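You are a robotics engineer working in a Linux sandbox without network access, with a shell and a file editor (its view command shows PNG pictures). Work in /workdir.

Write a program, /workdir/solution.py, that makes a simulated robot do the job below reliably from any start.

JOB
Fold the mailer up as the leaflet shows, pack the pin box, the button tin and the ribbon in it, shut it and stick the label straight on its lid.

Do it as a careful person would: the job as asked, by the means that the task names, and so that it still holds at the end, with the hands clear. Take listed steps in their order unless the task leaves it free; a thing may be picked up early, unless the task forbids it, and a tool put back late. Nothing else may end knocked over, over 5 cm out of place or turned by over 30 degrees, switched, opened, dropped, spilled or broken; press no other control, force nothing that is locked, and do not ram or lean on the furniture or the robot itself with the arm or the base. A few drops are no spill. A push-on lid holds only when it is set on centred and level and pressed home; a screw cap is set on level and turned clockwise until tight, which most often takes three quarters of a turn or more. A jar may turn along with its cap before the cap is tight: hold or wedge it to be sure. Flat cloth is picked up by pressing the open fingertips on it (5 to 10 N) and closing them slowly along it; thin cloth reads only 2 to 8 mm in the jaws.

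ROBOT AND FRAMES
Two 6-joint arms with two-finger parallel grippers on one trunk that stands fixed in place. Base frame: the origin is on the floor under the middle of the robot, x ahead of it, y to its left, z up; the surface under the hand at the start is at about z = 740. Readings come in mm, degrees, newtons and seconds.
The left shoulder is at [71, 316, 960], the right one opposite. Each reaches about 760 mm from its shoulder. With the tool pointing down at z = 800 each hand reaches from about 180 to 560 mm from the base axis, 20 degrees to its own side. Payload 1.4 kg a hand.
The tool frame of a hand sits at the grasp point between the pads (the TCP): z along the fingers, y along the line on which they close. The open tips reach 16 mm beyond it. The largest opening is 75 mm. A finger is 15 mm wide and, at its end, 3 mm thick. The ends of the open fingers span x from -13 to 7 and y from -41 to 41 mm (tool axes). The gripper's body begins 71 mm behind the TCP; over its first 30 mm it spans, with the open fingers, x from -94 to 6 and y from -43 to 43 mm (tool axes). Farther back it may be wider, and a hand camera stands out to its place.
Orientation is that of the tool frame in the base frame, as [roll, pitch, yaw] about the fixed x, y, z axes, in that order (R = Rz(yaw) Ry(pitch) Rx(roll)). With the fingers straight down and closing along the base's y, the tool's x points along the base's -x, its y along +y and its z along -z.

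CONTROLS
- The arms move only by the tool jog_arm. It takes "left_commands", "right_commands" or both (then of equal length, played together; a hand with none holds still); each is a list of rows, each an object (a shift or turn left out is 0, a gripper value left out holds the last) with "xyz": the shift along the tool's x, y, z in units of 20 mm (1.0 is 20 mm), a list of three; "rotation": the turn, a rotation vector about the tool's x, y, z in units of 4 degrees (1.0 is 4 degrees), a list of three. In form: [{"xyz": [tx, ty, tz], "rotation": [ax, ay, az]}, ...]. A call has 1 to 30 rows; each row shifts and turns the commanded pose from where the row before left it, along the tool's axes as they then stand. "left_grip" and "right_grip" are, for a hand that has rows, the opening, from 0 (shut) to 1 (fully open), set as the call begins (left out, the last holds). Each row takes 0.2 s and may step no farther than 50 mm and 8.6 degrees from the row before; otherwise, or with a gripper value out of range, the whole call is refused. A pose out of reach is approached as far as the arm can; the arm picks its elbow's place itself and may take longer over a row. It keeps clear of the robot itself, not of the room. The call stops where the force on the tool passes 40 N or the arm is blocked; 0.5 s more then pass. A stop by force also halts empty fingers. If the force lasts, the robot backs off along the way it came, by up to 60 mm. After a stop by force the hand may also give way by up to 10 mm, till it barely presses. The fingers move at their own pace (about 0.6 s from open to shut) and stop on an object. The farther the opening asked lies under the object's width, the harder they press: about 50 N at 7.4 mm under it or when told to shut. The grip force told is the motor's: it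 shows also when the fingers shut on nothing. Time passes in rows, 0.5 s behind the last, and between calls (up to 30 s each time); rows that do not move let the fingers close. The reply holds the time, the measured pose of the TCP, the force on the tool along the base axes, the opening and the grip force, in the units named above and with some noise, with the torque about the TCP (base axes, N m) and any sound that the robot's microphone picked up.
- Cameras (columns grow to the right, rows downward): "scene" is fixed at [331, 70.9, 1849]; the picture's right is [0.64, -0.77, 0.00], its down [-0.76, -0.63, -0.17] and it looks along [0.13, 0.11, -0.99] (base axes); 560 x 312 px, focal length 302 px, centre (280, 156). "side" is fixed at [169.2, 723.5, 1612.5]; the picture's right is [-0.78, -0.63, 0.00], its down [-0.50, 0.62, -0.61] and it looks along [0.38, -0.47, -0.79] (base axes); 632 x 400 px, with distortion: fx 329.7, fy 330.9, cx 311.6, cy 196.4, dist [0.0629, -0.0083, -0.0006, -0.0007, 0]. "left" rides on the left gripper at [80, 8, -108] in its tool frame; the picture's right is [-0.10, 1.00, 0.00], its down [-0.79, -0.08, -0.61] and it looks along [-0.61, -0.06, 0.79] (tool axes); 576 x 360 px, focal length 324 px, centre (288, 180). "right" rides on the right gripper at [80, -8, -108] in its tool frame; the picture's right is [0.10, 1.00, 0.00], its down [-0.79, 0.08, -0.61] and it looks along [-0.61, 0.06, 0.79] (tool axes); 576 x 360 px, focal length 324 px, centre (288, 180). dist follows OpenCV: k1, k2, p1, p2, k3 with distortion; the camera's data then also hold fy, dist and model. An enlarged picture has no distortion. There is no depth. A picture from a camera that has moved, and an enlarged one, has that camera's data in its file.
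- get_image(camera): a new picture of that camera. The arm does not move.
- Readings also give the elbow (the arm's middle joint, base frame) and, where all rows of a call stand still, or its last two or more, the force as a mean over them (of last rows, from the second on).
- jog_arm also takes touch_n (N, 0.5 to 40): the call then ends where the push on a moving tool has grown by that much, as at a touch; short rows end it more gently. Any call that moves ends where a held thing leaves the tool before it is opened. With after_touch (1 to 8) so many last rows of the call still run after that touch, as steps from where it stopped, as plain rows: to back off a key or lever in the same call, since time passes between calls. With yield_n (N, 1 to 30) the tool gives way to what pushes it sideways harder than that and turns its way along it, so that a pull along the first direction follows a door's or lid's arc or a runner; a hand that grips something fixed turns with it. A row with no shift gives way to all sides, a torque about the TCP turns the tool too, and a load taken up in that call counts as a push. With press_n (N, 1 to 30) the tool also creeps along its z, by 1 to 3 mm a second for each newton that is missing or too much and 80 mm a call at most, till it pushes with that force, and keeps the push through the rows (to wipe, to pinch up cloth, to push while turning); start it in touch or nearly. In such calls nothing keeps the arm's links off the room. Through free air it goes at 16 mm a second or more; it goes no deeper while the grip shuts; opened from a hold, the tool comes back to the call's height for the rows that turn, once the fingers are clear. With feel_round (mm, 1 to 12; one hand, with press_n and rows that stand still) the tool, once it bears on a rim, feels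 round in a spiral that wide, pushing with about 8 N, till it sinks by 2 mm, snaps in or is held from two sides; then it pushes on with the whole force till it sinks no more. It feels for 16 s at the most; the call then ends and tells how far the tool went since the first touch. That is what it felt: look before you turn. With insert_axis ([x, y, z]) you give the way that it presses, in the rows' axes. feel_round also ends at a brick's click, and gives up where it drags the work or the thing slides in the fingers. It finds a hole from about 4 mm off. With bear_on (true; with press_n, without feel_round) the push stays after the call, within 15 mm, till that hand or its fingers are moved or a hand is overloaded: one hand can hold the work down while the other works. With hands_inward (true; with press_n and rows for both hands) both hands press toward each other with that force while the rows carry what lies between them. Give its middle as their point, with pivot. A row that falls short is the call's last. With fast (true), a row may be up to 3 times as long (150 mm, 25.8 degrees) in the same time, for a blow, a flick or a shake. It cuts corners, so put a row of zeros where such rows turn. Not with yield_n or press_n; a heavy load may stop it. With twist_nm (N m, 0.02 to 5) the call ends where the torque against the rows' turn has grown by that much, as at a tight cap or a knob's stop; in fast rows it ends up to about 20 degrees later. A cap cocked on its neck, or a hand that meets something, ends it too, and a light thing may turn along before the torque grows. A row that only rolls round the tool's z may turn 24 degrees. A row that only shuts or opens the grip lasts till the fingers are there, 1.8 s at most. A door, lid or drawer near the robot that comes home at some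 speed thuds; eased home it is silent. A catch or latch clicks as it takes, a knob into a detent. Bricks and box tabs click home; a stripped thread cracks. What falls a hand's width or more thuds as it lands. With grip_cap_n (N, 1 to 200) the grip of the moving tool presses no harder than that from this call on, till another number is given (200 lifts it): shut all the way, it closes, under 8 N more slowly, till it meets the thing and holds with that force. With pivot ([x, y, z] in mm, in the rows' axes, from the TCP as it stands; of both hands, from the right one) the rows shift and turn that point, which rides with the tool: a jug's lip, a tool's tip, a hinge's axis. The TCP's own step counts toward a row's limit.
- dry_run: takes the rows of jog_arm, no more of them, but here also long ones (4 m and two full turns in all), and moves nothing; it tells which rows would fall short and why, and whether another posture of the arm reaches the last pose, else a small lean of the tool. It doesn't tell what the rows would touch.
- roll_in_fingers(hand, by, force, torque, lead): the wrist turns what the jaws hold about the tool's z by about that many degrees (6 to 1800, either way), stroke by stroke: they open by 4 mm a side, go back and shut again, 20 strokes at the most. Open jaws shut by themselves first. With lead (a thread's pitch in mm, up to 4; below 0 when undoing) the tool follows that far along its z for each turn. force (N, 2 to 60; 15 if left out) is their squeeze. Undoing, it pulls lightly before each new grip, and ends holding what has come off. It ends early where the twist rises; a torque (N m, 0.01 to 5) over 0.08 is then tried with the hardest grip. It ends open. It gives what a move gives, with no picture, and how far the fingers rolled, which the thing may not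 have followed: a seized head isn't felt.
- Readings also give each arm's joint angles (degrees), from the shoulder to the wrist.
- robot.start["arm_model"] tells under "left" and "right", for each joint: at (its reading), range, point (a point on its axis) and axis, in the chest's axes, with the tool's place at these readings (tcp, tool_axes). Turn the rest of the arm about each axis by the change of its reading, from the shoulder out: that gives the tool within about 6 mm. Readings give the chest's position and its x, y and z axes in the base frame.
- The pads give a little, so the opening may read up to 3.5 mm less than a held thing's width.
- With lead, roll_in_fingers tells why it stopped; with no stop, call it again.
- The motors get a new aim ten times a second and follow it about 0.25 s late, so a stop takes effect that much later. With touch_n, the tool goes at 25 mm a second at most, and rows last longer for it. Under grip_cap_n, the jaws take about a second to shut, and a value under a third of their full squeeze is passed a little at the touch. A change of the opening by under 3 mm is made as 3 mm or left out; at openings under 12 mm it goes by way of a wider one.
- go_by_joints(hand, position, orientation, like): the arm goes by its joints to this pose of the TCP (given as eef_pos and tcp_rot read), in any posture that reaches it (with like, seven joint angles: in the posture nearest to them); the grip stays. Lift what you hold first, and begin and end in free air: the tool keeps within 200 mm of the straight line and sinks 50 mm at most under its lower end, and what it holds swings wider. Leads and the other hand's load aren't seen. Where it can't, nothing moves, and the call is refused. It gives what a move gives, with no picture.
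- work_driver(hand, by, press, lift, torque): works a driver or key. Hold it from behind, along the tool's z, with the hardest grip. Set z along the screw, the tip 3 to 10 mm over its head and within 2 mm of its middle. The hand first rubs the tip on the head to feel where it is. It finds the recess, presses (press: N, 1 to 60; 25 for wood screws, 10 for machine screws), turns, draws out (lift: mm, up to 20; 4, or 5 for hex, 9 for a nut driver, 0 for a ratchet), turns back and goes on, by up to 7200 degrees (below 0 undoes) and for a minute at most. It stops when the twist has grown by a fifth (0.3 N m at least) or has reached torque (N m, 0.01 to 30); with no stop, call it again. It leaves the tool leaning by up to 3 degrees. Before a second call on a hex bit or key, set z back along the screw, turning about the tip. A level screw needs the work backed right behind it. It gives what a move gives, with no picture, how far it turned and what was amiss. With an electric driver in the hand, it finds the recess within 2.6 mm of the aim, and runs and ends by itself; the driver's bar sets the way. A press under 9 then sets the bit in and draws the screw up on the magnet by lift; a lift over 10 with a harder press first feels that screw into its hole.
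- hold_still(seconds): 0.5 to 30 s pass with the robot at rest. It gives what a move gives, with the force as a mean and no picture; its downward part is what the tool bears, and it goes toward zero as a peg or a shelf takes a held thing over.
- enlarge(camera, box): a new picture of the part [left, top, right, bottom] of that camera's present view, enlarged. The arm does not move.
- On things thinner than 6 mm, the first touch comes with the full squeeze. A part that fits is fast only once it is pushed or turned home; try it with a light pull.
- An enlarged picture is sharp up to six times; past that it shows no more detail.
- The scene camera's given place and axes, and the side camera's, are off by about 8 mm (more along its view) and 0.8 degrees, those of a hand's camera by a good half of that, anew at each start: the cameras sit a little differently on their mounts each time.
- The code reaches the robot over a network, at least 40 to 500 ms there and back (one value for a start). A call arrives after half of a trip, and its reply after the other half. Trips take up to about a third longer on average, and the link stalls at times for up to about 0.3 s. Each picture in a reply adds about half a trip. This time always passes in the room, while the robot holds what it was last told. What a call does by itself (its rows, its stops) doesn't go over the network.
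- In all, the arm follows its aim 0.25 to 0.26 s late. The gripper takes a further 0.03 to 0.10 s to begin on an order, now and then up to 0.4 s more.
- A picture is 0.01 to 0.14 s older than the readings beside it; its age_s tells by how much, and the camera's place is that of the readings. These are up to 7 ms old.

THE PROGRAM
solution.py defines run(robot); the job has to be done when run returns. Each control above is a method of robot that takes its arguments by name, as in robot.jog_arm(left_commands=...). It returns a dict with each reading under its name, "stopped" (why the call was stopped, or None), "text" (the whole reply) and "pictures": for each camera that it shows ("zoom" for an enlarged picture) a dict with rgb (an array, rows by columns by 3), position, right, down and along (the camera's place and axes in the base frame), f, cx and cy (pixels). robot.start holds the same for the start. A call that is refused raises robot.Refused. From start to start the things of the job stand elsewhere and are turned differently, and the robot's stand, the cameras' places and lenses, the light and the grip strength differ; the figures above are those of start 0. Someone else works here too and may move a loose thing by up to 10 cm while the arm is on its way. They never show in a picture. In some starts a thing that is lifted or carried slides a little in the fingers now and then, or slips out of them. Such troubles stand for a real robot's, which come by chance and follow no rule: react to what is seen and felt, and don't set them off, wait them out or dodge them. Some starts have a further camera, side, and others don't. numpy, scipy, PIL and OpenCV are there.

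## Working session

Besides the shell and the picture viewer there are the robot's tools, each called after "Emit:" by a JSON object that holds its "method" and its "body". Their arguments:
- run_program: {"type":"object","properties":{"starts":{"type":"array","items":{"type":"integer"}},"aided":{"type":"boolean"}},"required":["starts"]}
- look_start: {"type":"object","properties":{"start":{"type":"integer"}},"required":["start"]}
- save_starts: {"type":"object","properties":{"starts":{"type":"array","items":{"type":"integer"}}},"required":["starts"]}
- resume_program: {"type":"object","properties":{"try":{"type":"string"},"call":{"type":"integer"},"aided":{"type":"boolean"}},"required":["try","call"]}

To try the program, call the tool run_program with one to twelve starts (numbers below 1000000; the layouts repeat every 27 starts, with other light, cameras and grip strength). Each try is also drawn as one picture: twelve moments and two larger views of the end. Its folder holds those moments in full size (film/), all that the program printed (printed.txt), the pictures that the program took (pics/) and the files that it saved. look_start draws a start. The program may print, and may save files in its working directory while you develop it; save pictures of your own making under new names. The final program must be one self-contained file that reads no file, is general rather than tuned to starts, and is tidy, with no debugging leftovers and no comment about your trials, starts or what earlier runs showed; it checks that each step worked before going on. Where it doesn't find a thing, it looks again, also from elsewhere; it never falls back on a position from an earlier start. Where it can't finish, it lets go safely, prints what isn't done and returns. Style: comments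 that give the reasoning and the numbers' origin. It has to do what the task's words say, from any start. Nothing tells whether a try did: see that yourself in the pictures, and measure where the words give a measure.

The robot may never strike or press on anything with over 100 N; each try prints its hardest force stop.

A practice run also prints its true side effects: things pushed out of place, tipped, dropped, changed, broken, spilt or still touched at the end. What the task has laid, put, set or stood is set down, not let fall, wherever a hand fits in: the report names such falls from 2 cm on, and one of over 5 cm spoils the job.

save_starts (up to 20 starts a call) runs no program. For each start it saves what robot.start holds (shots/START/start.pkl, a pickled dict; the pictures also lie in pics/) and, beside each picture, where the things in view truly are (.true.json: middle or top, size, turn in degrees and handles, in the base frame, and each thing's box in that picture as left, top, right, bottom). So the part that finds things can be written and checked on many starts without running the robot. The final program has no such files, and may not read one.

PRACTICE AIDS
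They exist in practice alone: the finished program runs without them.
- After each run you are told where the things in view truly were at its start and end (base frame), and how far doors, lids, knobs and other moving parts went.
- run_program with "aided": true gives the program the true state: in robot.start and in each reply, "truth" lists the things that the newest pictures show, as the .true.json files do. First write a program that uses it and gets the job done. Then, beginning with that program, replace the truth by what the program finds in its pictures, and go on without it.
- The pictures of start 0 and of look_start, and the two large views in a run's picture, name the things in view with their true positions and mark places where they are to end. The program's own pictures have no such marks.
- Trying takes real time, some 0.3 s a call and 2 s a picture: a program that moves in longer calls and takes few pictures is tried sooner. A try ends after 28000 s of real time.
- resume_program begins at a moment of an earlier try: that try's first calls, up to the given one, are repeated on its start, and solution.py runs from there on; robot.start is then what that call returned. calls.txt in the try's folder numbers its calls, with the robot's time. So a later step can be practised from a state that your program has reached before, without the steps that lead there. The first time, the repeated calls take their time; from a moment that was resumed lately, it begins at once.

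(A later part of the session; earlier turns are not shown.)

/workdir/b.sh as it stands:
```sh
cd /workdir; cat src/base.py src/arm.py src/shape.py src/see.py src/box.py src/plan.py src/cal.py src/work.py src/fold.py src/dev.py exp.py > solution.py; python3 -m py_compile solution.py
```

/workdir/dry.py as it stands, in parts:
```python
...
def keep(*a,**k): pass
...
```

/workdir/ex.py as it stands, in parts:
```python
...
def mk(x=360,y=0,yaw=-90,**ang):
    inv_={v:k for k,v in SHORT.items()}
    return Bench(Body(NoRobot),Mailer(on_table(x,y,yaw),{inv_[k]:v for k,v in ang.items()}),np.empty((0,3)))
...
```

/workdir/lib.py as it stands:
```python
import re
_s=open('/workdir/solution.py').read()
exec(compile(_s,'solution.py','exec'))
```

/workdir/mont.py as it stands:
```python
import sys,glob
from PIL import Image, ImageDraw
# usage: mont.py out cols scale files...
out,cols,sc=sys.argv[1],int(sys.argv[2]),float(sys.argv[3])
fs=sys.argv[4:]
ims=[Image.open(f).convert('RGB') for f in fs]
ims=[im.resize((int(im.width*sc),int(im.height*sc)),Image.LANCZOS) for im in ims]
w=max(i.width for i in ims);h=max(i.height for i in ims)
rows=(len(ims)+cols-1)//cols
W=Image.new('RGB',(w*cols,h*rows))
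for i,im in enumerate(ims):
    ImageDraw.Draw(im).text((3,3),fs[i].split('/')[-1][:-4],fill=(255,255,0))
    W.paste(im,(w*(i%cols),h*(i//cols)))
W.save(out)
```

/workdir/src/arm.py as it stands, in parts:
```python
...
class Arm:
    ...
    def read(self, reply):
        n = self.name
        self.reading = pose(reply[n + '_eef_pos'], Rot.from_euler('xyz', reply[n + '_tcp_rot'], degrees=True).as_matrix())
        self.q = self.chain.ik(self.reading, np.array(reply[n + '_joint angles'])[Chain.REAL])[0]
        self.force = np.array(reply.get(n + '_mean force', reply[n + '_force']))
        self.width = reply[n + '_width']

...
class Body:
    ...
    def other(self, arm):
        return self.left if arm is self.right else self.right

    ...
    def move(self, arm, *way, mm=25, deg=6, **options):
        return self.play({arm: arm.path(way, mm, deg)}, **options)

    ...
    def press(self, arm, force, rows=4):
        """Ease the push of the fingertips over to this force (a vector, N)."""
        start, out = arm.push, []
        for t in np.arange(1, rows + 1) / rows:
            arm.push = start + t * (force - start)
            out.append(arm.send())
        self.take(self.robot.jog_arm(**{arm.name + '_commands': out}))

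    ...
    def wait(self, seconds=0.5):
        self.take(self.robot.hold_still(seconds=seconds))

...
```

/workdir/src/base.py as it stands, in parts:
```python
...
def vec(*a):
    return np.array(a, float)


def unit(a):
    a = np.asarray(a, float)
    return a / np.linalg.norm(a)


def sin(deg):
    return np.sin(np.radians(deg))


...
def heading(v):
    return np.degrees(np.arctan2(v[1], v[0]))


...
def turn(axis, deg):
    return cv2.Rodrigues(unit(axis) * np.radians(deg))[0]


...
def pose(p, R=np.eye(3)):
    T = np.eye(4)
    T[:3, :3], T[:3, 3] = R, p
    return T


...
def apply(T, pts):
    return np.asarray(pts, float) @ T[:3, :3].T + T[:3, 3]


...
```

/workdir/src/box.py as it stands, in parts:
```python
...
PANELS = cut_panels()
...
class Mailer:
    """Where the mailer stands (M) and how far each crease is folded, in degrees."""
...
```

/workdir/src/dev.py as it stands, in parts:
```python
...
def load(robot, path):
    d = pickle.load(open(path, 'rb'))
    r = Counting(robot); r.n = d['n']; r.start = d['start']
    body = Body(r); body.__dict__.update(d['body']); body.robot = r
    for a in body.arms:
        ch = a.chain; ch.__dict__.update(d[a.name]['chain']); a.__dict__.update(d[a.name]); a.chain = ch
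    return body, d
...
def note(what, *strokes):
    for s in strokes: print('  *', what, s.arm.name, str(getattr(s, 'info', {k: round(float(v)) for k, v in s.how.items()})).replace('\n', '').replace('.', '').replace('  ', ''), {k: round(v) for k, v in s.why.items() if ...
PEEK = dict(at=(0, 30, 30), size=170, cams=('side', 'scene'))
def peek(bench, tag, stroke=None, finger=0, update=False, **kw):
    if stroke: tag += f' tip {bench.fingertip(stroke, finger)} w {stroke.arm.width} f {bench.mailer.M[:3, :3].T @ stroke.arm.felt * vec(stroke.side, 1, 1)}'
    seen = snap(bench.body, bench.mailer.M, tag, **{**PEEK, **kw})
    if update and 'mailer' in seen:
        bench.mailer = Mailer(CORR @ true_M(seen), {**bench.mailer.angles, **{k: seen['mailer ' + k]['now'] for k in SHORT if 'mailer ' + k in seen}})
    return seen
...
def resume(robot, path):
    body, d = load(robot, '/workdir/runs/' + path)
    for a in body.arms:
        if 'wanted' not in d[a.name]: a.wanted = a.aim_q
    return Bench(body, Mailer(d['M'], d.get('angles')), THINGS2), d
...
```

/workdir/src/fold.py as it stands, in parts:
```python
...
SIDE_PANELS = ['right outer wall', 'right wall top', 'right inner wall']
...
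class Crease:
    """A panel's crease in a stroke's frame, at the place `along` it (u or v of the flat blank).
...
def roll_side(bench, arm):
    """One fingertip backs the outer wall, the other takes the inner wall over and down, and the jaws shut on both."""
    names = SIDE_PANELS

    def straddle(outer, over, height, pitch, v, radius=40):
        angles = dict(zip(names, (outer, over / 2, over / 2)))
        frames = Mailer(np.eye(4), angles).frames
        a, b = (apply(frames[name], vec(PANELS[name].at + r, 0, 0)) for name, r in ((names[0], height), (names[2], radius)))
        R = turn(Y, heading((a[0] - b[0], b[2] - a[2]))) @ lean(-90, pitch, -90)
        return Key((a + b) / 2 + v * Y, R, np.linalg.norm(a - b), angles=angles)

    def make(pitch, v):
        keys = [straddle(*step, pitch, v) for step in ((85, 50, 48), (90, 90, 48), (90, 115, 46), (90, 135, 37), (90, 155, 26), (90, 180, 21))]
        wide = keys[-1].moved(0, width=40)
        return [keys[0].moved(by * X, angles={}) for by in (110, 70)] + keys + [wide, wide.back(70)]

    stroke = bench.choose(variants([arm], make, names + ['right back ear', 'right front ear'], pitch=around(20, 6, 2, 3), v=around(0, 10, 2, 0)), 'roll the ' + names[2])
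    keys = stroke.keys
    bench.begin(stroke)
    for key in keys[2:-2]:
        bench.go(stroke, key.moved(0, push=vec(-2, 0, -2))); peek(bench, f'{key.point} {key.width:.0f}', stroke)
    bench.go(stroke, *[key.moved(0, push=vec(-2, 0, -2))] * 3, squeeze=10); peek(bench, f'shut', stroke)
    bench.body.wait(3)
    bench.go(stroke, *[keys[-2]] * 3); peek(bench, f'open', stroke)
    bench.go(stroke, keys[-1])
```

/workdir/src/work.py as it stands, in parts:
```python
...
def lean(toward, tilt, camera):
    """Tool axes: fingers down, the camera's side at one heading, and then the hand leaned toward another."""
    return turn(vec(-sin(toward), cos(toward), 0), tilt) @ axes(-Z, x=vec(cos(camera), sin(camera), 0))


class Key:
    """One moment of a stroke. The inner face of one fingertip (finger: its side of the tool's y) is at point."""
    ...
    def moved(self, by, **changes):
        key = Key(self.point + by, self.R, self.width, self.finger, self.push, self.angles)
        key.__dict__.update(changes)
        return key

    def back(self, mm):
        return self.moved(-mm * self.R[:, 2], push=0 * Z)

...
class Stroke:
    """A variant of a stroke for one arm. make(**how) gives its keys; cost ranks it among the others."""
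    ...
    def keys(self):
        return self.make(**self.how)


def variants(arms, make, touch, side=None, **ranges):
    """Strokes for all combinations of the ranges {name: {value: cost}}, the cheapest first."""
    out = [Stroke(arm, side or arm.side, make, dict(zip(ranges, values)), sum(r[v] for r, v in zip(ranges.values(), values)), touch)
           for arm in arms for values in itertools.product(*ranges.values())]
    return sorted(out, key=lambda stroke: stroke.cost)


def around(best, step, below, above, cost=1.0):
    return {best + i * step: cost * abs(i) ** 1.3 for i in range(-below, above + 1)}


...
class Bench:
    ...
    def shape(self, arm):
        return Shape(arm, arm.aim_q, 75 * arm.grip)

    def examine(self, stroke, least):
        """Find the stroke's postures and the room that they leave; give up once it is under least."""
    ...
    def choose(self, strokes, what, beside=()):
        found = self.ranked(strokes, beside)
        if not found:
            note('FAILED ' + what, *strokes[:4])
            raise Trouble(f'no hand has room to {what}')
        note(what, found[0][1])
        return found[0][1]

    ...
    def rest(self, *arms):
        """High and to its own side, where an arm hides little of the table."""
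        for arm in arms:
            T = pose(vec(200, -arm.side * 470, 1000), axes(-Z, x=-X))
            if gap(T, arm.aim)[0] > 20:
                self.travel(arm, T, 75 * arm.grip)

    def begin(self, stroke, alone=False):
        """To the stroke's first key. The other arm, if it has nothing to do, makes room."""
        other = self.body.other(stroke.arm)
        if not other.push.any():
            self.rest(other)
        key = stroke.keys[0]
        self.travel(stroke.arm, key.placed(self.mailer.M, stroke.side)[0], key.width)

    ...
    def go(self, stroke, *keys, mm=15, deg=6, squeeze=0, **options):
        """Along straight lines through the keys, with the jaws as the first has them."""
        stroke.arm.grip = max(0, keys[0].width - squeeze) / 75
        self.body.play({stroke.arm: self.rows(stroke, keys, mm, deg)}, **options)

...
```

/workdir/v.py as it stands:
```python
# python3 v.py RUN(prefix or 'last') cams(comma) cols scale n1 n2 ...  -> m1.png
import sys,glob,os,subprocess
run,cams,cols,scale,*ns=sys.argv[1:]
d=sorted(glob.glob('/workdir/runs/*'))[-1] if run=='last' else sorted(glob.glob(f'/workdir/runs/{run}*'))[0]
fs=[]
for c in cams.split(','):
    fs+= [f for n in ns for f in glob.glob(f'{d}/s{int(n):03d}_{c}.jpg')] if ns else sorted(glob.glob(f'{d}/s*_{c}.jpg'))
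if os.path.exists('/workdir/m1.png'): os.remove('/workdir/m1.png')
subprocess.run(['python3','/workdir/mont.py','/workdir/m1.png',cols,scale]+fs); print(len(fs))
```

View /workdir/m1.png

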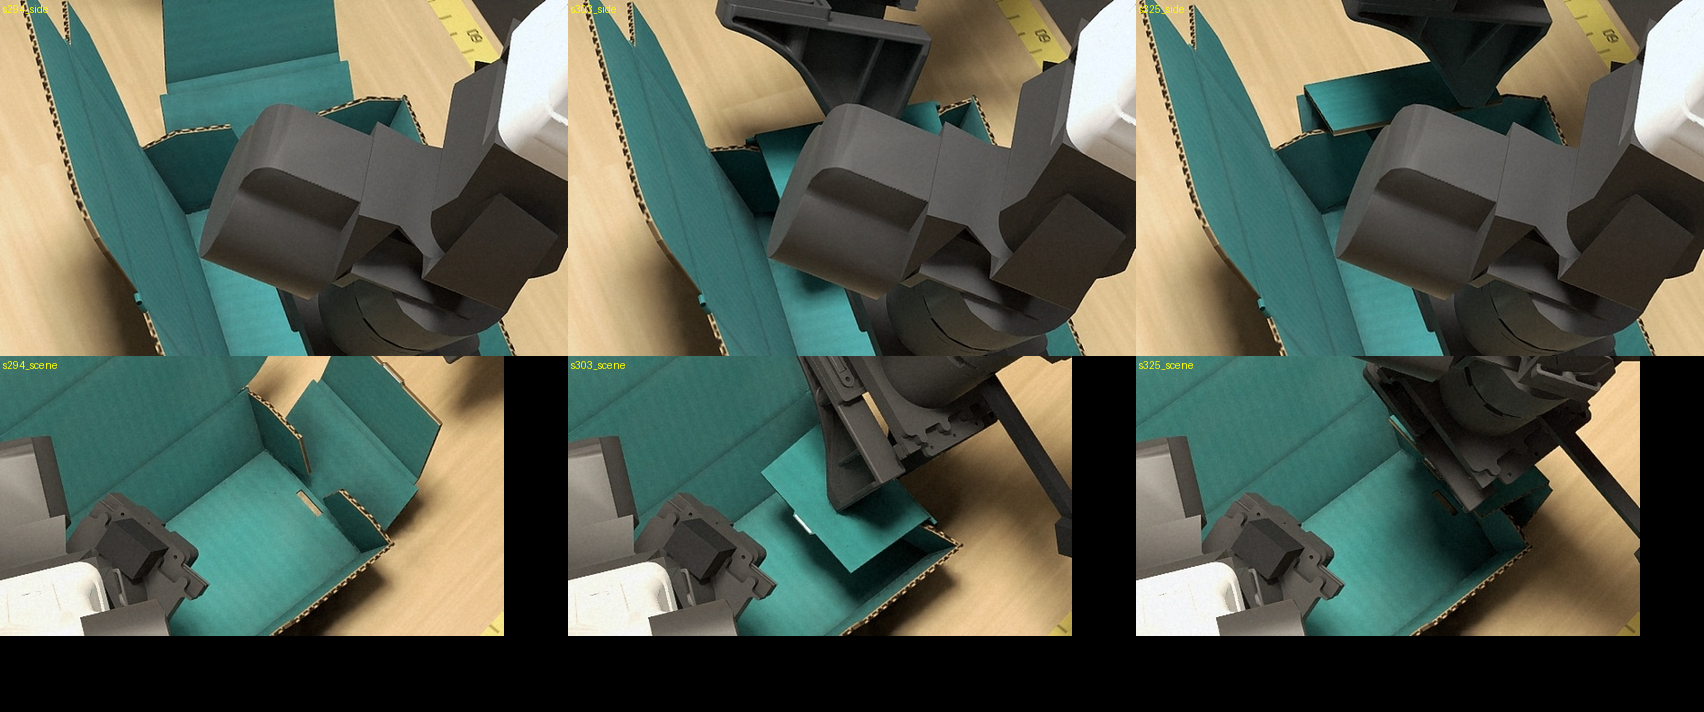

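```bash
cd /workdir && grep -h -E "RT=[0-9]{2}|RT=[5-9] " runs/0[2-4][0-7]*/printed.txt runs/0[23][89]*/printed.txt | cut -c1-200 | head -30; python3 - <<'E'
import json,glob
for f in glob.glob('/workdir/shots/2/pics/*scene*.true.json'):
    for t in json.load(open(f)):
        if 'wall top' in t['name'] or 'inner' in t['name'] or t['name']=='mailer' or 'tuck' in t['name']: print(t)
E
```

```text
[75] arc 25: RT=8 RI=17 | M [342.0, -7.0, 742.0] -86 tilt 0 
[194] [71.6  0.  59.2] 50 tip [60.3  2.6 55.9] w 50.8 f [ 3.8 -1.8  0.6]: B=38 lfe=1 rbe=130 RO=117 RT=12 RI=40 | M 0.0 0.0 0.0 
[197] [72.7  0.  49.1] 44 tip [49.7  2.7 48.3] w 44.9 f [ 4.2 -0.3  3. ]: B=36 lfe=1 rbe=148 RO=127 RT=15 RI=46 | M 0.0 0.0 0.0 
[200] [76.1  0.  38.2] 37 tip [49.7  4.7 38.8] w 38.0 f [ 3.9 -0.2  1.6]: B=32 lfe=1 rbe=146 RO=128 RT=30 RI=58 | M 0.0 0.0 0.0 
[203] [81.5  0.  27.9] 27 tip [52.9  5.3 39.7] w 27.4 f [ 2.7  0.1 -3.2]: B=28 lfe=1 rbe=144 RO=130 RT=29 RI=68 | M 0.0 0.0 0.0 Traceback (most recent call last):
  File "<stdin>", line 4, in <module>
TypeError: string indices must be integers, not 'str'
```

```bash
cd /workdir && python3 - <<'E'
s=open('src/fold.py').read()
a=s.index("    for key in keys[2:-2]:\n        bench.go(stroke, key.moved(0, push=vec(-2, 0, -2)))")
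s=s[:a]+'''    bench.go(stroke, keys[2].moved(0, push=vec(-2, 0, -2)))
    for key in keys[3:-2]:
        bench.go(stroke, key.moved(0, push=vec(-1, 0, -2)))
    bench.go(stroke, *[key.moved(0, push=vec(-2, 0, -2))] * 3, squeeze=10, grip_cap_n=12); peek(bench, f'shut', stroke)
    for f in (8, 16, 24):
        bench.go(stroke, *[key.moved(0, push=vec(-2, 0, -f))] * 3, squeeze=10); peek(bench, f'down {f}', stroke)
    bench.body.wait(3); peek(bench, f'waited', stroke)
    bench.go(stroke, key, squeeze=10)
    bench.go(stroke, *[keys[-2]] * 3); peek(bench, f'open', stroke)
    bench.go(stroke, keys[-1])
'''
open('src/fold.py','w').write(s)
E
cat > exp.py <<'E'
def run(robot):
    bench, d = resume(robot, '048_start2/f.pkl'); L, R = arms = bench.body.arms
    PEEK.update(at=(70, 0, 30), size=90, cams=('left', 'scene'))
    roll_side(bench, R)
    peek(bench, 'rolled', update=True)
    keep(bench, 'g')
E
sh b.sh && python3 dry.py
```

```text
  * roll the right inner wall right {'pitch': 20, 'v': 0} {}
dry ok 0.1 s
```

Emit:
{"method": "resume_program", "body": {"try": "048_start2", "call": 296, "aided": true}}

```text
start 2: the program ran to its end; ended at 596 s after 34 calls; force stops 0; side effects: mailer is still touched; picture: runs/049_start2/film.png
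truly, at the start (base frame, mm): mailer middle [342.0, -5.0, 741.0], turned -86.0 degrees; pin box middle [394.0, 351.0, 756.0], turned 142.0 degrees; mailer inside top [346.0, -5.0, 743.0], turned -86.0 degrees; button tin middle [448.0, 407.0, 756.0], turned 124.0 degrees; ribbon middle [339.0, 294.0, 756.0], turned 156.0 degrees; label middle [576.0, -270.0, 815.0], turned -113.0 degrees; mailer front wall middle [263.0, -11.0, 741.0], turned to 0.0 degrees (shut 90.0, open 0.0); mailer right front ear middle [273.0, -122.0, 741.0], turned to -0.0 degrees (shut 90.0, open 0.0); mailer right outer wall middle [351.0, -129.0, 741.0], turned to -0.0 degrees (shut 90.0, open 0.0); mailer left front ear middle [256.0, 100.0, 741.0], turned to -0.0 degrees (shut 90.0, open 0.0); mailer back wall middle [422.0, 1.0, 741.0], turned to -0.0 degrees (shut 90.0, open 0.0); mailer right wall top middle [354.0, -162.0, 741.0], turned to -0.0 degrees (shut 90.0, open 0.0); mailer left outer wall middle [333.0, 119.0, 741.0], turned to -0.0 degrees (shut 90.0, open 0.0); mailer right back ear middle [428.0, -110.0, 741.0], turned to 0.0 degrees (shut 90.0, open 0.0); mailer right inner wall middle [356.0, -195.0, 741.0], turned to -0.0 degrees (shut 90.0, open 0.0); mailer left wall top middle [330.0, 153.0, 741.0], turned to -0.0 degrees (shut 90.0, open 0.0)
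truly, at the end (base frame, mm): mailer middle [398.0, 7.0, 741.0], turned -92.0 degrees; pin box middle [393.0, 354.0, 756.0], turned 141.0 degrees; mailer inside top [402.0, 7.0, 743.0], turned -92.0 degrees; button tin middle [448.0, 409.0, 756.0], turned 123.0 degrees; ribbon middle [345.0, 332.0, 756.0], turned 161.0 degrees; label middle [576.0, -270.0, 815.0], turned -113.0 degrees; mailer right inner wall middle [394.0, -93.0, 809.0], turned to 68.6 degrees (shut 90.0, open 0.0); mailer left outer wall middle [403.0, 131.0, 742.0], turned to 0.5 degrees (shut 90.0, open 0.0); mailer right front ear middle [355.0, -83.0, 776.0], turned to 84.8 degrees (shut 90.0, open 0.0); mailer right wall top middle [393.0, -120.0, 795.0], turned to 34.7 degrees (shut 90.0, open 0.0); mailer left front ear middle [343.0, 121.0, 769.0], turned to 1.3 degrees (shut 90.0, open 0.0); mailer left back ear middle [464.0, 116.0, 768.0], turned to -6.4 degrees (shut 90.0, open 0.0); mailer right outer wall middle [394.0, -103.0, 767.0], turned to 55.5 degrees (shut 90.0, open 0.0); mailer left wall top middle [404.0, 165.0, 742.0], turned to -0.0 degrees (shut 90.0, open 0.0); mailer front wall middle [338.0, 10.0, 770.0], turned to 69.4 degrees (shut 90.0, open 0.0); mailer back wall middle [458.0, 5.0, 770.0], turned to 69.2 degrees (shut 90.0, open 0.0)
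truly, parts that move: mailer front wall turns from 90 (shut) to 0 (open) degrees: 0 at the start, 0 to 79.9 on the way, 69.4 at the end; mailer right front ear turns from 90 (shut) to 0 (open) degrees: -0 at the start, -0 to 151.6 on the way, 84.8 at the end; mailer right outer wall turns from 90 (shut) to 0 (open) degrees: -0 at the start, -0.1 to 97.1 on the way, 55.5 at the end; mailer left front ear turns from 90 (shut) to 0 (open) degrees: -0 at the start, -0 to 1.4 on the way, 1.3 at the end; mailer back wall turns from 90 (shut) to 0 (open) degrees: -0 at the start, -0 to 76.2 on the way, 69.2 at the end; mailer right wall top turns from 90 (shut) to 0 (open) degrees: -0 at the start, -0.2 to 60.9 on the way, 34.7 at the end; mailer left outer wall turns from 90 (shut) to 0 (open) degrees: -0 at the start, -0 to 0.7 on the way, 0.5 at the end; mailer right back ear turns from 90 (shut) to 0 (open) degrees: 0 at the start, 0 to 143.7 on the way, 88.8 at the end
  * roll the right inner wall right {'pitch': 20, 'v': 0} {}
   (304) stopped in row 1 (right hand): the held thing left the tool; the commanded pose is now the measured one
[309] shut tip [91.1 -0.6 26.7] w 8.2 f [-2.6  0.8 -4.6]: F=69 rfe=90 lfe=1 rbe=90 lbe=-6 RO=90 LO=0 RT=60 RI=119 | M -0.0 0.1 0.1 
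[312] down 8 tip [91.4  0.6 27.2] w 8.2 f [ -2.6   0.6 -10.7]: F=69 rfe=90 lfe=1 rbe=90 lbe=-6 RO=90 LO=0 RT=60 RI=119 | M -0.0 0.1 0.1 
[315] down 16 tip [90.4  1.1 27.7] w 8.2 f [ -2.5   0.6 -19. ]: F=69 rfe=90 lfe=1 rbe=90 lbe=-6 RO=90 LO=0 RT=60 RI=119 | M -0.0 0.1 0.1 
[318] down 24 tip [91.8 -1.1 24.6] w 8.2 f [ -2.1  -0.1 -25.4]: F=69 rfe=90 lfe=1 rbe=90 lbe=-6 RO=90 LO=0 RT=61 RI=119 | M -0.0 0.1 0.1 
[321] waited tip [91.8 -1.1 24.6] w 8.2 f [ -2.1  -0.1 -25.4]: F=69 rfe=90 lfe=1 rbe=90 lbe=-6 RO=90 LO=0 RT=61 RI=119 | M -0.0 0.1 0.1 
[325] open tip [91.5  2.5 26.1] w 40.3 f [-0.2 -0.1 -0.8]: F=69 rfe=89 lfe=1 rbe=89 lbe=-6 RO=89 LO=0 RT=50 RI=107 | M -0.1 0.1 0.1 
[328] rolled: F=69 B=69 rfe=85 lfe=1 lbe=-6 RO=56 LO=0 RT=35 RI=69 | M -0.1 -0.0 -0.0 
SAVED g call 330
```

```bash
cd /workdir && python3 v.py 049 left,scene 3 1 309 318 328
```

```text
6
```

View /workdir/m1.png

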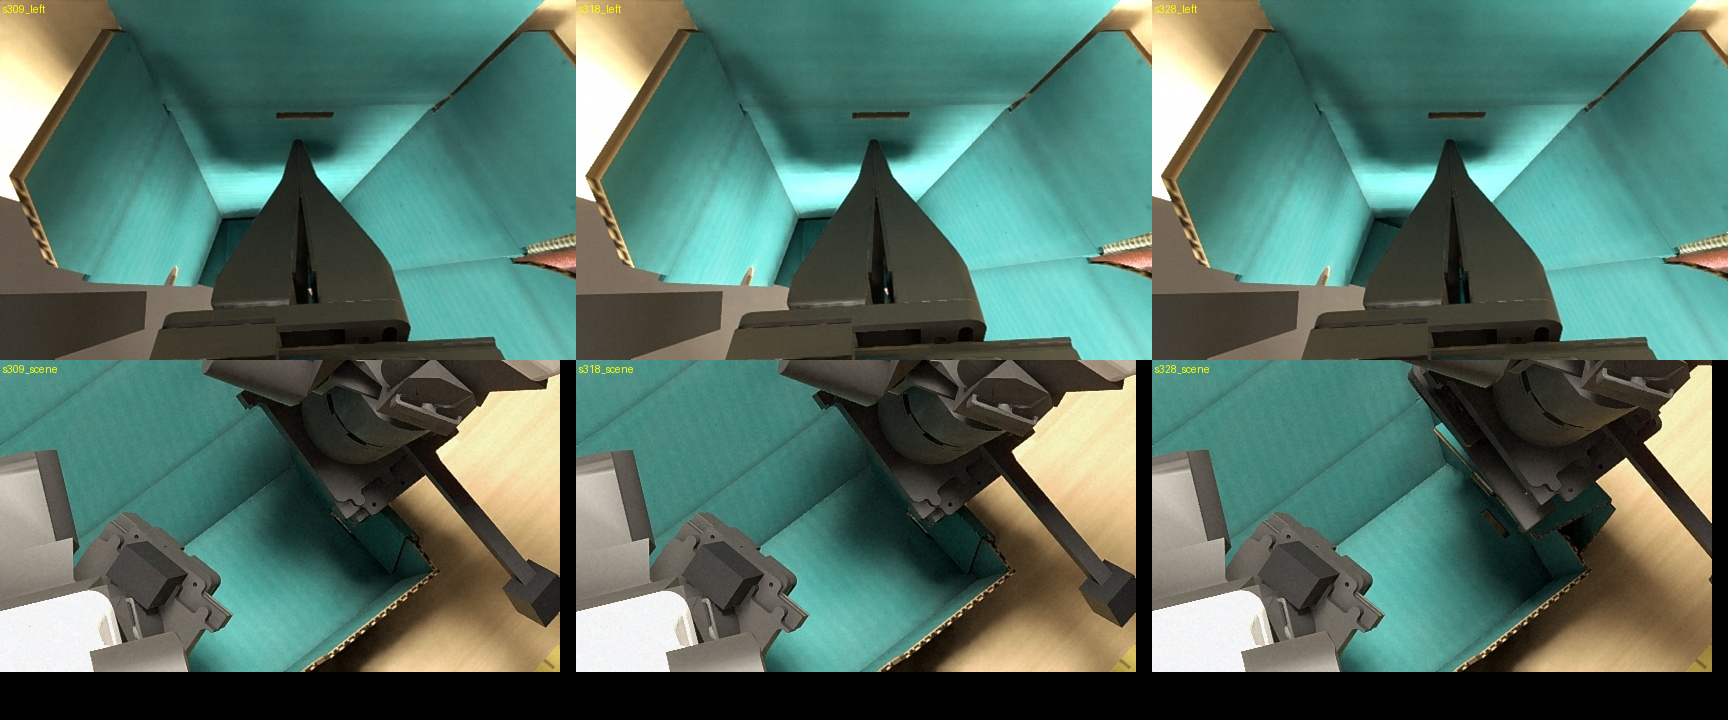

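```bash
cd /workdir
cat > exp.py <<'E'
def push_wall(bench, arm, name, along, heads):
    crease = Crease(bench.mailer, name, arm.side, along, depth=0)
    def make(toward, tilt, roll):
        R = lean(toward, tilt, toward + roll)
        k0 = crease.key(crease.rest - 15, 42, R)
        k1 = crease.key(92, 42, R)
        return [k0.back(40), k0, crease.key(crease.rest, 42, R), k1.moved(0, push=5 * unit(k1.push)), k0, k0.back(40)]
    s = bench.choose(variants([arm], make, [name], toward=heads, tilt=around(45, 10, 2, 1), roll=around(-90, 30, 1, 2)), name, [bench.shape(bench.body.other(arm))])
    k = s.keys
    bench.begin(s); bench.go(s, *k[1:4], mm=6); peek(bench, 'pushed', s); bench.go(s, *k[4:]); peek(bench, 'off', s, update=True)
def run(robot):
    bench, d = resume(robot, '048_start2/f.pkl'); L, R = arms = bench.body.arms
    PEEK.update(at=(70, 0, 30), size=90, cams=('side', 'scene'))
    stroke, key = roll_side(bench, R)
    bench.go(stroke, *[key.moved(0, push=vec(-2, 0, -5))] * 5, squeeze=10, grip_cap_n=7)
    bench.body.press(L, 0 * Z); bench.body.move(L, L.aim @ pose(-70 * Z)); bench.rest(L)
    peek(bench, 'shut', stroke)
    keep(bench, 'g')
    push_wall(bench, L, 'front wall', 50, around(-30, 15, 2, 2))
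    push_wall(bench, L, 'back wall', 78, around(30, 10, 2, 2))
    bench.rest(L)
    bench.go(stroke, *[key.moved(0, push=vec(-2, 0, -20))] * 3, squeeze=10); peek(bench, f'down', stroke, size=50)
    keep(bench, 'h')
    bench.go(stroke, *[key.moved(0, push=vec(-2, 0, -5))] * 3, squeeze=10)
    bench.go(stroke, *[key.moved(0, push=vec(-2, 0, -8), width=14)] * 3); peek(bench, f'loose', stroke, size=50)
    bench.go(stroke, *[key.moved(0, width=40)] * 3); peek(bench, f'open', stroke)
E
python3 - <<'E'
s=open('src/fold.py').read()
a=s.index("    bench.go(stroke, *[key.moved(0, push=vec(-2, 0, -2))] * 3, squeeze=10, grip_cap_n=12)")
s=s[:a]+"    return stroke, key\n"
open('src/fold.py','w').write(s)
E
sh b.sh && python3 dry.py
```

```text
  * roll the right inner wall right {'pitch': 20, 'v': 0} {}
  * front wall left {'toward': -30, 'tilt': 35, 'roll': -60} {'trunk': 14}
  * back wall left {'toward': 10, 'tilt': 55, 'roll': -120} {'card': -5}
dry ok 1.3 s
```

Emit:
{"method": "resume_program", "body": {"try": "048_start2", "call": 296, "aided": true}}

```text
start 2: the program crashed; ended at 595 s after 22 calls; force stops 0; side effects: mailer right side is still touched; mailer right inner is still touched; picture: runs/050_start2/film.png
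truly, at the start (base frame, mm): mailer middle [342.0, -5.0, 741.0], turned -86.0 degrees; pin box middle [394.0, 351.0, 756.0], turned 142.0 degrees; mailer inside top [346.0, -5.0, 743.0], turned -86.0 degrees; button tin middle [448.0, 407.0, 756.0], turned 124.0 degrees; ribbon middle [339.0, 294.0, 756.0], turned 156.0 degrees; label middle [576.0, -270.0, 815.0], turned -113.0 degrees; mailer front wall middle [263.0, -11.0, 741.0], turned to 0.0 degrees (shut 90.0, open 0.0); mailer right front ear middle [273.0, -122.0, 741.0], turned to -0.0 degrees (shut 90.0, open 0.0); mailer right outer wall middle [351.0, -129.0, 741.0], turned to -0.0 degrees (shut 90.0, open 0.0); mailer left front ear middle [256.0, 100.0, 741.0], turned to -0.0 degrees (shut 90.0, open 0.0); mailer back wall middle [422.0, 1.0, 741.0], turned to -0.0 degrees (shut 90.0, open 0.0); mailer right wall top middle [354.0, -162.0, 741.0], turned to -0.0 degrees (shut 90.0, open 0.0); mailer left outer wall middle [333.0, 119.0, 741.0], turned to -0.0 degrees (shut 90.0, open 0.0); mailer right back ear middle [428.0, -110.0, 741.0], turned to 0.0 degrees (shut 90.0, open 0.0); mailer right inner wall middle [356.0, -195.0, 741.0], turned to -0.0 degrees (shut 90.0, open 0.0); mailer left wall top middle [330.0, 153.0, 741.0], turned to -0.0 degrees (shut 90.0, open 0.0)
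truly, at the end (base frame, mm): mailer middle [412.0, 5.0, 741.0], turned -95.0 degrees; pin box middle [393.0, 354.0, 756.0], turned 141.0 degrees; mailer inside top [416.0, 5.0, 743.0], turned -95.0 degrees; button tin middle [448.0, 409.0, 756.0], turned 123.0 degrees; ribbon middle [345.0, 332.0, 756.0], turned 161.0 degrees; label middle [576.0, -270.0, 815.0], turned -113.0 degrees; mailer right inner wall middle [405.0, -81.0, 776.0], turned to 118.9 degrees (shut 90.0, open 0.0); mailer right outer wall middle [404.0, -88.0, 772.0], turned to 90.4 degrees (shut 90.0, open 0.0); mailer right wall top middle [405.0, -84.0, 804.0], turned to 60.7 degrees (shut 90.0, open 0.0); mailer right front ear middle [366.0, -81.0, 776.0], turned to 89.9 degrees (shut 90.0, open 0.0); mailer right back ear middle [444.0, -88.0, 776.0], turned to 89.9 degrees (shut 90.0, open 0.0); mailer left front ear middle [362.0, 121.0, 769.0], turned to 1.3 degrees (shut 90.0, open 0.0); mailer front wall middle [353.0, 10.0, 770.0], turned to 69.4 degrees (shut 90.0, open 0.0); mailer back wall middle [472.0, 0.0, 770.0], turned to 69.1 degrees (shut 90.0, open 0.0); mailer right lid wing middle [491.0, -106.0, 843.0], turned to 0.1 degrees (shut 90.0, open 0.0); mailer left outer wall middle [422.0, 129.0, 742.0], turned to 0.0 degrees (shut 90.0, open 0.0)
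truly, parts that move: mailer front wall turns from 90 (shut) to 0 (open) degrees: 0 at the start, 0 to 70.1 on the way, 69.4 at the end; mailer right front ear turns from 90 (shut) to 0 (open) degrees: -0 at the start, -0 to 111.6 on the way, 89.9 at the end; mailer right outer wall turns from 90 (shut) to 0 (open) degrees: -0 at the start, -0 to 97 on the way, 90.4 at the end; mailer left front ear turns from 90 (shut) to 0 (open) degrees: -0 at the start, -0 to 1.4 on the way, 1.3 at the end; mailer back wall turns from 90 (shut) to 0 (open) degrees: -0 at the start, -0 to 69.8 on the way, 69.1 at the end; mailer right wall top turns from 90 (shut) to 0 (open) degrees: -0 at the start, -0.2 to 60.8 on the way, 60.7 at the end; mailer left outer wall turns from 90 (shut) to 0 (open) degrees: -0 at the start, -0 to 0.5 on the way, 0 at the end; mailer right back ear turns from 90 (shut) to 0 (open) degrees: 0 at the start, 0 to 111 on the way, 89.9 at the end
  * roll the right inner wall right {'pitch': 20, 'v': 0} {}
[309] shut tip [90.3 -1.6 20.4] w 8.6 f [-1.8  0.  -4.3]: F=69 B=69 rfe=90 rbe=90 RO=90 RT=60 RI=120 | M -0.2 0.1 0.1 
SAVED g call 311
  * front wall left {'toward': -30, 'tilt': 35, 'roll': -60} {'trunk': 14}
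[314] pushed tip [ 57.1 -54.4  42.8] w 0.0 f [-3.   5.7 -3.8]: F=69 B=69 rfe=90 lfe=1 rbe=90 RO=90 RT=61 RI=119 | M 8.7 23.8 -6.1 
[317] off tip [ 68.  -90.3  62.7] w 0.0 f [ 1.7 -0.6  2.5]: F=69 B=69 rfe=90 lfe=1 rbe=90 RO=90 RT=61 RI=119 | M 1.6 14.1 -2.8 
  * FAILED back wall left {'toward': 30, 'tilt': 45, 'roll': -90} {'reach': -143}
  * FAILED back wall left {'toward': 20, 'tilt': 45, 'roll': -90} {'reach': -73}
  * FAILED back wall left {'toward': 30, 'tilt': 35, 'roll': -90} {'reach': -110}
  * FAILED back wall left {'toward': 30, 'tilt': 45, 'roll': -120} {'reach': -147}
Traceback (most recent call last):
  File "solution.py", line 1385, in run
    push_wall(bench, L, 'back wall', 78, around(30, 10, 2, 2))
    ~~~~~~~~~^^^^^^^^^^^^^^^^^^^^^^^^^^^^^^^^^^^^^^^^^^^^^^^^^
  File "solution.py", line 1373, in push_wall
    s = bench.choose(variants([arm], make, [name], toward=heads, tilt=around(45, 10, 2, 1), roll=around(-90, 30, 1, 2)), name, [bench.shape(bench.body.other(arm))])
  File "solution.py", line 942, in choose
    raise Trouble(f'no hand has room to {what}')
<run_path>.Trouble: no hand has room to back wall
```

```bash
cd /workdir && cat > exp.py <<'E'
def straddle(outer, top, inner, height, radius, pitch=20, v=0, push=(0,0,0)):
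    names = SIDE_PANELS
    angles = dict(zip(names, (outer, top, inner)))
    frames = Mailer(np.eye(4), angles).frames
    a, b = (apply(frames[name], vec(PANELS[name].at + r, 0, 0)) for name, r in ((names[0], height), (names[2], radius)))
    R = turn(Y, heading((a[0] - b[0], b[2] - a[2]))) @ lean(-90, pitch, -90)
    return Key((a + b) / 2 + v * Y, R, np.linalg.norm(a - b), angles=angles, push=push)
def run(robot):
    bench, d = resume(robot, '048_start2/f.pkl'); L, R = arms = bench.body.arms
    PEEK.update(at=(90, 0, 50), size=60, cams=('side', 'right'))
    k = straddle(70, 15, 30, 48, 40)
    keys = [k.moved(by * X, angles={}) for by in (90, 50)] + [k, straddle(70, 30, 55, 45, 35), straddle(70, 40, 55, 48, 15),
        straddle(80, 55, 55, 50, 8, push=(-1, 0, -4)), straddle(88, 70, 50, 50, 6, push=(-1.5, 0, -10)), straddle(88, 85, 50, 50, 6, push=(-1.5, 0, -18)),
        straddle(88, 85, 75, 42, 16, push=(-1.5, 0, -12)), straddle(90, 85, 88, 22, 40, push=(-1.5, 0, -8))]
    stroke = Stroke(R, 1, lambda: keys, {}, 0, [])
    bench.begin(stroke)
    for key in keys[2:]:
        bench.go(stroke, key, key, mm=6, grip_cap_n=20); peek(bench, f'{key.point} {key.width:.0f}', stroke)
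    bench.go(stroke, key, key, key, squeeze=10); peek(bench, f'shut', stroke)
    bench.go(stroke, *[key.moved(0, width=40, push=0 * Z)] * 3); peek(bench, f'open', stroke)
E
sh b.sh && python3 dry.py
```

```text
dry ok 0.1 s
```

Emit:
{"method": "resume_program", "body": {"try": "048_start2", "call": 296, "aided": true}}

```text
start 2: the program ran to its end; ended at 589 s after 32 calls; force stops 0; side effects: mailer is still touched; mailer right side is still touched; picture: runs/051_start2/film.png
truly, at the start (base frame, mm): mailer middle [342.0, -5.0, 741.0], turned -86.0 degrees; pin box middle [394.0, 351.0, 756.0], turned 142.0 degrees; mailer inside top [346.0, -5.0, 743.0], turned -86.0 degrees; button tin middle [448.0, 407.0, 756.0], turned 124.0 degrees; ribbon middle [339.0, 294.0, 756.0], turned 156.0 degrees; label middle [576.0, -270.0, 815.0], turned -113.0 degrees; mailer front wall middle [263.0, -11.0, 741.0], turned to 0.0 degrees (shut 90.0, open 0.0); mailer right front ear middle [273.0, -122.0, 741.0], turned to -0.0 degrees (shut 90.0, open 0.0); mailer right outer wall middle [351.0, -129.0, 741.0], turned to -0.0 degrees (shut 90.0, open 0.0); mailer left front ear middle [256.0, 100.0, 741.0], turned to -0.0 degrees (shut 90.0, open 0.0); mailer back wall middle [422.0, 1.0, 741.0], turned to -0.0 degrees (shut 90.0, open 0.0); mailer right wall top middle [354.0, -162.0, 741.0], turned to -0.0 degrees (shut 90.0, open 0.0); mailer left outer wall middle [333.0, 119.0, 741.0], turned to -0.0 degrees (shut 90.0, open 0.0); mailer right back ear middle [428.0, -110.0, 741.0], turned to 0.0 degrees (shut 90.0, open 0.0); mailer right inner wall middle [356.0, -195.0, 741.0], turned to -0.0 degrees (shut 90.0, open 0.0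); mailer left wall top middle [330.0, 153.0, 741.0], turned to -0.0 degrees (shut 90.0, open 0.0)
truly, at the end (base frame, mm): mailer middle [398.0, 7.0, 741.0], turned -92.0 degrees; pin box middle [393.0, 354.0, 756.0], turned 141.0 degrees; mailer inside top [402.0, 7.0, 743.0], turned -92.0 degrees; button tin middle [448.0, 409.0, 756.0], turned 123.0 degrees; ribbon middle [345.0, 332.0, 756.0], turned 161.0 degrees; label middle [576.0, -270.0, 815.0], turned -113.0 degrees; mailer right front ear middle [339.0, -62.0, 771.0], turned to 151.4 degrees (shut 90.0, open 0.0); mailer right outer wall middle [395.0, -74.0, 770.0], turned to 112.5 degrees (shut 90.0, open 0.0); mailer left outer wall middle [403.0, 131.0, 742.0], turned to 0.5 degrees (shut 90.0, open 0.0); mailer right wall top middle [396.0, -61.0, 801.0], turned to 1.4 degrees (shut 90.0, open 0.0); mailer left front ear middle [338.0, 121.0, 766.0], turned to 1.3 degrees (shut 90.0, open 0.0); mailer left back ear middle [469.0, 116.0, 764.0], turned to -6.4 degrees (shut 90.0, open 0.0); mailer left wall top middle [404.0, 165.0, 742.0], turned to -0.0 degrees (shut 90.0, open 0.0); mailer front wall middle [333.0, 10.0, 767.0], turned to 56.8 degrees (shut 90.0, open 0.0); mailer back wall middle [464.0, 5.0, 767.0], turned to 56.4 degrees (shut 90.0, open 0.0); mailer right inner wall middle [397.0, -38.0, 824.0], turned to 24.4 degrees (shut 90.0, open 0.0)
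truly, parts that move: mailer front wall turns from 90 (shut) to 0 (open) degrees: 0 at the start, 0 to 70.1 on the way, 56.8 at the end; mailer right front ear turns from 90 (shut) to 0 (open) degrees: -0 at the start, -0 to 151.4 on the way, 151.4 at the end; mailer right outer wall turns from 90 (shut) to 0 (open) degrees: -0 at the start, -0 to 112.5 on the way, 112.5 at the end; mailer left front ear turns from 90 (shut) to 0 (open) degrees: -0 at the start, -0 to 1.4 on the way, 1.3 at the end; mailer back wall turns from 90 (shut) to 0 (open) degrees: -0 at the start, -0 to 69.8 on the way, 56.4 at the end; mailer right wall top turns from 90 (shut) to 0 (open) degrees: -0 at the start, -0.2 to 6.6 on the way, 1.4 at the end; mailer left outer wall turns from 90 (shut) to 0 (open) degrees: -0 at the start, -0 to 0.5 on the way, 0.5 at the end; mailer right back ear turns from 90 (shut) to 0 (open) degrees: 0 at the start, 0 to 133.3 on the way, 133 at the end
[300] [105.2   0.   74.3] 58 tip [103.9  -0.3  73.2] w 58.1 f [ 1.  -0.3 -0.5]: F=70 rfe=90 lfe=1 rbe=85 lbe=-6 RO=80 LO=0 RT=2 RI=26 | M -0.1 -0.0 0.0 
[303] [96.   0.  62.5] 48 tip [93.2  2.1 66.7] w 47.9 f [ 0.3 -0.3 -1.7]: F=70 rfe=94 lfe=1 rbe=94 lbe=-6 RO=92 LO=0 RT=7 RI=35 | M -0.1 0.1 0.1 
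[306] [104.4   0.   58.4] 28 tip [102.    1.   62.1] w 27.7 f [ 1.2 -1.1 -1.8]: F=70 rfe=90 lfe=1 rbe=90 lbe=-6 RO=90 LO=0 RT=3 RI=27 | M -0.1 0.1 0.1 
[309] [97.1  0.  58.5] 20 tip [104.8  -7.9  38.5] w 21.8 f [-0.3 -0.6 -0.5]: F=70 rfe=95 lfe=1 rbe=95 lbe=-6 RO=92 LO=0 RT=1 RI=25 | M -0.1 0.1 0.1 
[312] [89.7  0.  57.5] 18 tip [113.9 -26.7  18.2] w 17.8 f [-0.7 -0.6 -1.1]: F=70 rfe=90 lfe=1 rbe=85 lbe=-6 RO=72 LO=0 RT=1 RI=24 | M -0.1 0.1 0.1 
[315] [89.8  0.  55.8] 16 tip [123.1 -44.9   6.1] w 17.5 f [ 2.  -1.3 -2.2]: F=70 B=70 rfe=90 lfe=1 lbe=-6 RO=68 LO=0 RT=1 RI=24 | M -0.1 0.1 0.1 
[318] [88.7  0.  46.2] 16 tip [120.1 -46.1   6.9] w 17.8 f [-0.   0.3  1. ]: F=70 B=70 rfe=90 lfe=1 lbe=-6 RO=81 LO=0 RT=1 RI=24 | M -0.1 -0.0 0.0 
[321] [87.4  0.  23.5] 15 tip [109.1 -38.2   7.1] w 14.5 f [-2.1  2.6 -4.8]: F=66 B=66 rfe=146 lfe=1 lbe=-6 RO=106 LO=0 RT=3 RI=24 | M -0.2 0.1 -0.1 
[324] shut tip [105.5 -35.8   5.5] w 4.0 f [-2.   2.4 -4.7]: F=64 rfe=134 lfe=1 rbe=133 lbe=-6 RO=105 LO=0 RT=2 RI=24 | M -0.1 0.1 -0.1 
[327] open tip [118.8 -35.6   5.4] w 39.6 f [-3.   3.3  2.2]: F=57 B=56 rfe=151 lfe=1 lbe=-6 RO=112 LO=0 RT=1 RI=24 | M -0.2 0.3 0.0
```

```bash
cd /workdir
cat > t.py <<'E'
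from ex import *
for x,yaw in ((330,-90),(360,-90),(400,-90),(440,-90),(400,-75),(400,-105)):
    b=mk(x,0,yaw,F=85,B=85,rfe=90,rbe=90,RO=90,RT=90,RI=90)
    for p in (30,38,44,48,52):
        def make():
            return [Key((90,v,3+6*sin(p)+2),lean(-90,p,-90),11) for v in (0,10,20,30)]
        s=Stroke(b.body.right,1,make,{},0,SIDE_PANELS+['right front ear','right back ear'])
        row=[]
        for k in s.keys:
            t=Stroke(s.arm,1,lambda:[k],{},0,s.touch); b.examine(t,-200); row.append(' '.join(f'{n[:3]}{v:.0f}' for n,v in sorted(t.why.items()) if v<15))
        print(x,yaw,p,' | '.join(row))
E
python3 t.py; ls runs/00[2-5]*/ | head -40
```

```text
330 -90 30 car7 tru2 | car-1 tru12 | car-9 | car-12
330 -90 38 car6 tou13 tru-6 | car12 tou12 tru4 | car4 tou12 tru14 | car-4 tou12
330 -90 44 car-1 tou11 tru-11 | car4 tou6 tru-1 | car10 tou6 tru9 | car7 tou6
330 -90 48 car-6 tou11 tru-13 | car0 tou4 tru-3 | car4 tou1 tru7 | car10 tou2
330 -90 52 car-11 tab6 tou12 tru-15 | car-5 tab6 tou4 tru-4 | car-2 tab6 tou-3 tru6 | car4 tab6 tou-2
360 -90 30 car7 | car-1 | car-9 | car-12
360 -90 38 car7 tou13 | car13 tou12 | car4 tou12 | car-4 tou12
360 -90 44 car-1 tou11 | car5 tou6 | car11 tou6 | car7 tou6
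360 -90 48 car-6 tou11 | car0 tou4 | car5 tou2 | car10 tou2
360 -90 52 car-11 tab6 tou12 | car-5 tab6 tou4 | car-2 tab6 tou-2 | car5 tab7 tou-2
400 -90 30 car7 | car-1 | car-8 | car-12
400 -90 38 car8 tou13 | car13 tou13 | car4 tou13 | car-4 tou13
400 -90 44 car-0 tou11 | car5 tou7 | car11 tou7 | car7 tou7
400 -90 48 car-5 tou11 | car1 tou5 | car5 tou2 | car9 tou3
400 -90 52 car-10 tab7 tou12 | car-4 tab7 tou4 | car-1 tab7 tou-2 | car5 tab7 tou-1
440 -90 30 car7 | car-2 | car-9 | car-12
440 -90 38 car8 tou14 | car13 tou13 | car4 tou13 | car-5 tou14
440 -90 44 car1 tou12 | car6 tou7 | car12 tou7 | car7 tou8
440 -90 48 car-4 tou11 | car1 tou5 | car6 tou3 | car9 tou3
440 -90 52 car-9 tab7 tou12 | car-3 tab7 tou4 | car-0 tab7 tou-1 | car6 tab7 tou-0
400 -75 30 car7 | car-2 | car-9 | car-11
400 -75 38 car8 tou14 | car13 tou13 | car4 tou13 | car-5 tou14
400 -75 44 car1 tou11 | car6 tou7 | car12 tou7 | car6 tou8
400 -75 48 car-4 tou11 | car1 tou5 | car6 tou3 | car8 tou3
400 -75 52 car-9 tab7 tou11 | car-3 tab7 tou3 | car0 tab7 tou-1 | car6 tab7 tou-0
400 -105 30 car7 | car-1 | car-8 | car-12
400 -105 38 car6 tou13 | car13 tou12 | car4 tou12 | car-3 tou12
400 -105 44 car-1 tou12 | car5 tou7 | car10 tou6 | car8 tou7
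400 -105 48 car-6 tou12 | car1 tou5 | car4 tou2 | car10 tou2
400 -105 52 car-11 tab7 tou12 | car-5 tab7 tou4 | car-2 tab7 tou-2 | car4 tab7 tou-2
runs/003_start0/:
calls.txt
film.png
printed.txt
solution.py

runs/004_start0/:
calls.txt
film.png
printed.txt
solution.py

runs/005_start0/:
calls.txt
film.png
printed.txt
solution.py
```

```bash
cd /workdir && for d in runs/00[0-9]*; do echo $d $(ls $d | wc -l) $(ls $d/pics 2>/dev/null | wc -l) $(ls $d | grep -E 'png|jpg' | head -8 | tr '\n' ' '); done; ls runs/002*/pics runs/001*/pics | head -60 | tr '\n' ' '
```

```text
runs/003_start0 4 0 film.png
runs/004_start0 4 0 film.png
runs/005_start0 4 0 film.png
runs/006_start19 6 0 film.png
runs/006_start2 6 0 film.png
runs/007_start2 4 0 film.png
runs/008_start2 5 0 film.png
runs/009_start2 5 0 film.pngls: cannot access 'runs/002*/pics': No such file or directory
ls: cannot access 'runs/001*/pics': No such file or directory
```

```bash
cd /workdir && cat > exp.py <<'E'
def straddle(outer, top, inner, height, radius, pitch=42, v=15, push=(0,0,0)):
    names = SIDE_PANELS
    angles = dict(zip(names, (outer, top, inner)))
    frames = Mailer(np.eye(4), angles).frames
    a, b = (apply(frames[name], vec(PANELS[name].at + r, 0, 0)) for name, r in ((names[0], height), (names[2], radius)))
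    R = turn(Y, heading((a[0] - b[0], b[2] - a[2]))) @ lean(-90, pitch, -90)
    return Key((a + b) / 2 + v * Y, R, np.linalg.norm(a - b), angles=angles, push=push)
def run(robot):
    bench, d = resume(robot, '048_start2/f.pkl'); L, R = arms = bench.body.arms
    PEEK.update(at=(90, 0, 50), size=70, cams=('side', 'scene'))
    k = straddle(80, 10, 40, 48, 40)
    keys = [k.moved(by * X, angles={}) for by in (110, 60)] + [k, straddle(85, 25, 65, 48, 40, push=(0, 0, -2)), straddle(85, 35, 85, 46, 40, push=(0, 0, -2)), straddle(86, 45, 100, 33, 40, push=(-1, 0, -3)),
        straddle(88, 55, 110, 22, 42, push=(-1, 0, -4))]
    stroke = Stroke(R, 1, lambda: keys, {}, 0, SIDE_PANELS + ['right back ear', 'right front ear'])
    bench.examine(stroke, -100); note('roll', stroke)
    bench.begin(stroke)
    for key in keys[2:]:
        bench.go(stroke, key, mm=8, grip_cap_n=200); peek(bench, f'{key.point} {key.width:.0f}', stroke)
    for p, w, f in ((44, 13, 6), (44, 13, 14), (50, 13, 6), (50, 13, 16), (50, 13, 25), (50, 9, 25)):
        key = Key((90, 20, 8), lean(-90, p, -90), w, push=(-1, 0, -f))
        bench.go(stroke, key, key, mm=6); peek(bench, f'{p} {w} {f}', stroke)
    bench.go(stroke, key.moved(0, push=-3 * Z))
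    bench.go(stroke, *[key.moved(10 * Z, width=40, push=0 * Z)] * 3); peek(bench, f'open', stroke)
E
sh b.sh && python3 dry.py
```

```text
  * roll right {} {'reach': 8}
dry ok 0.2 s
```

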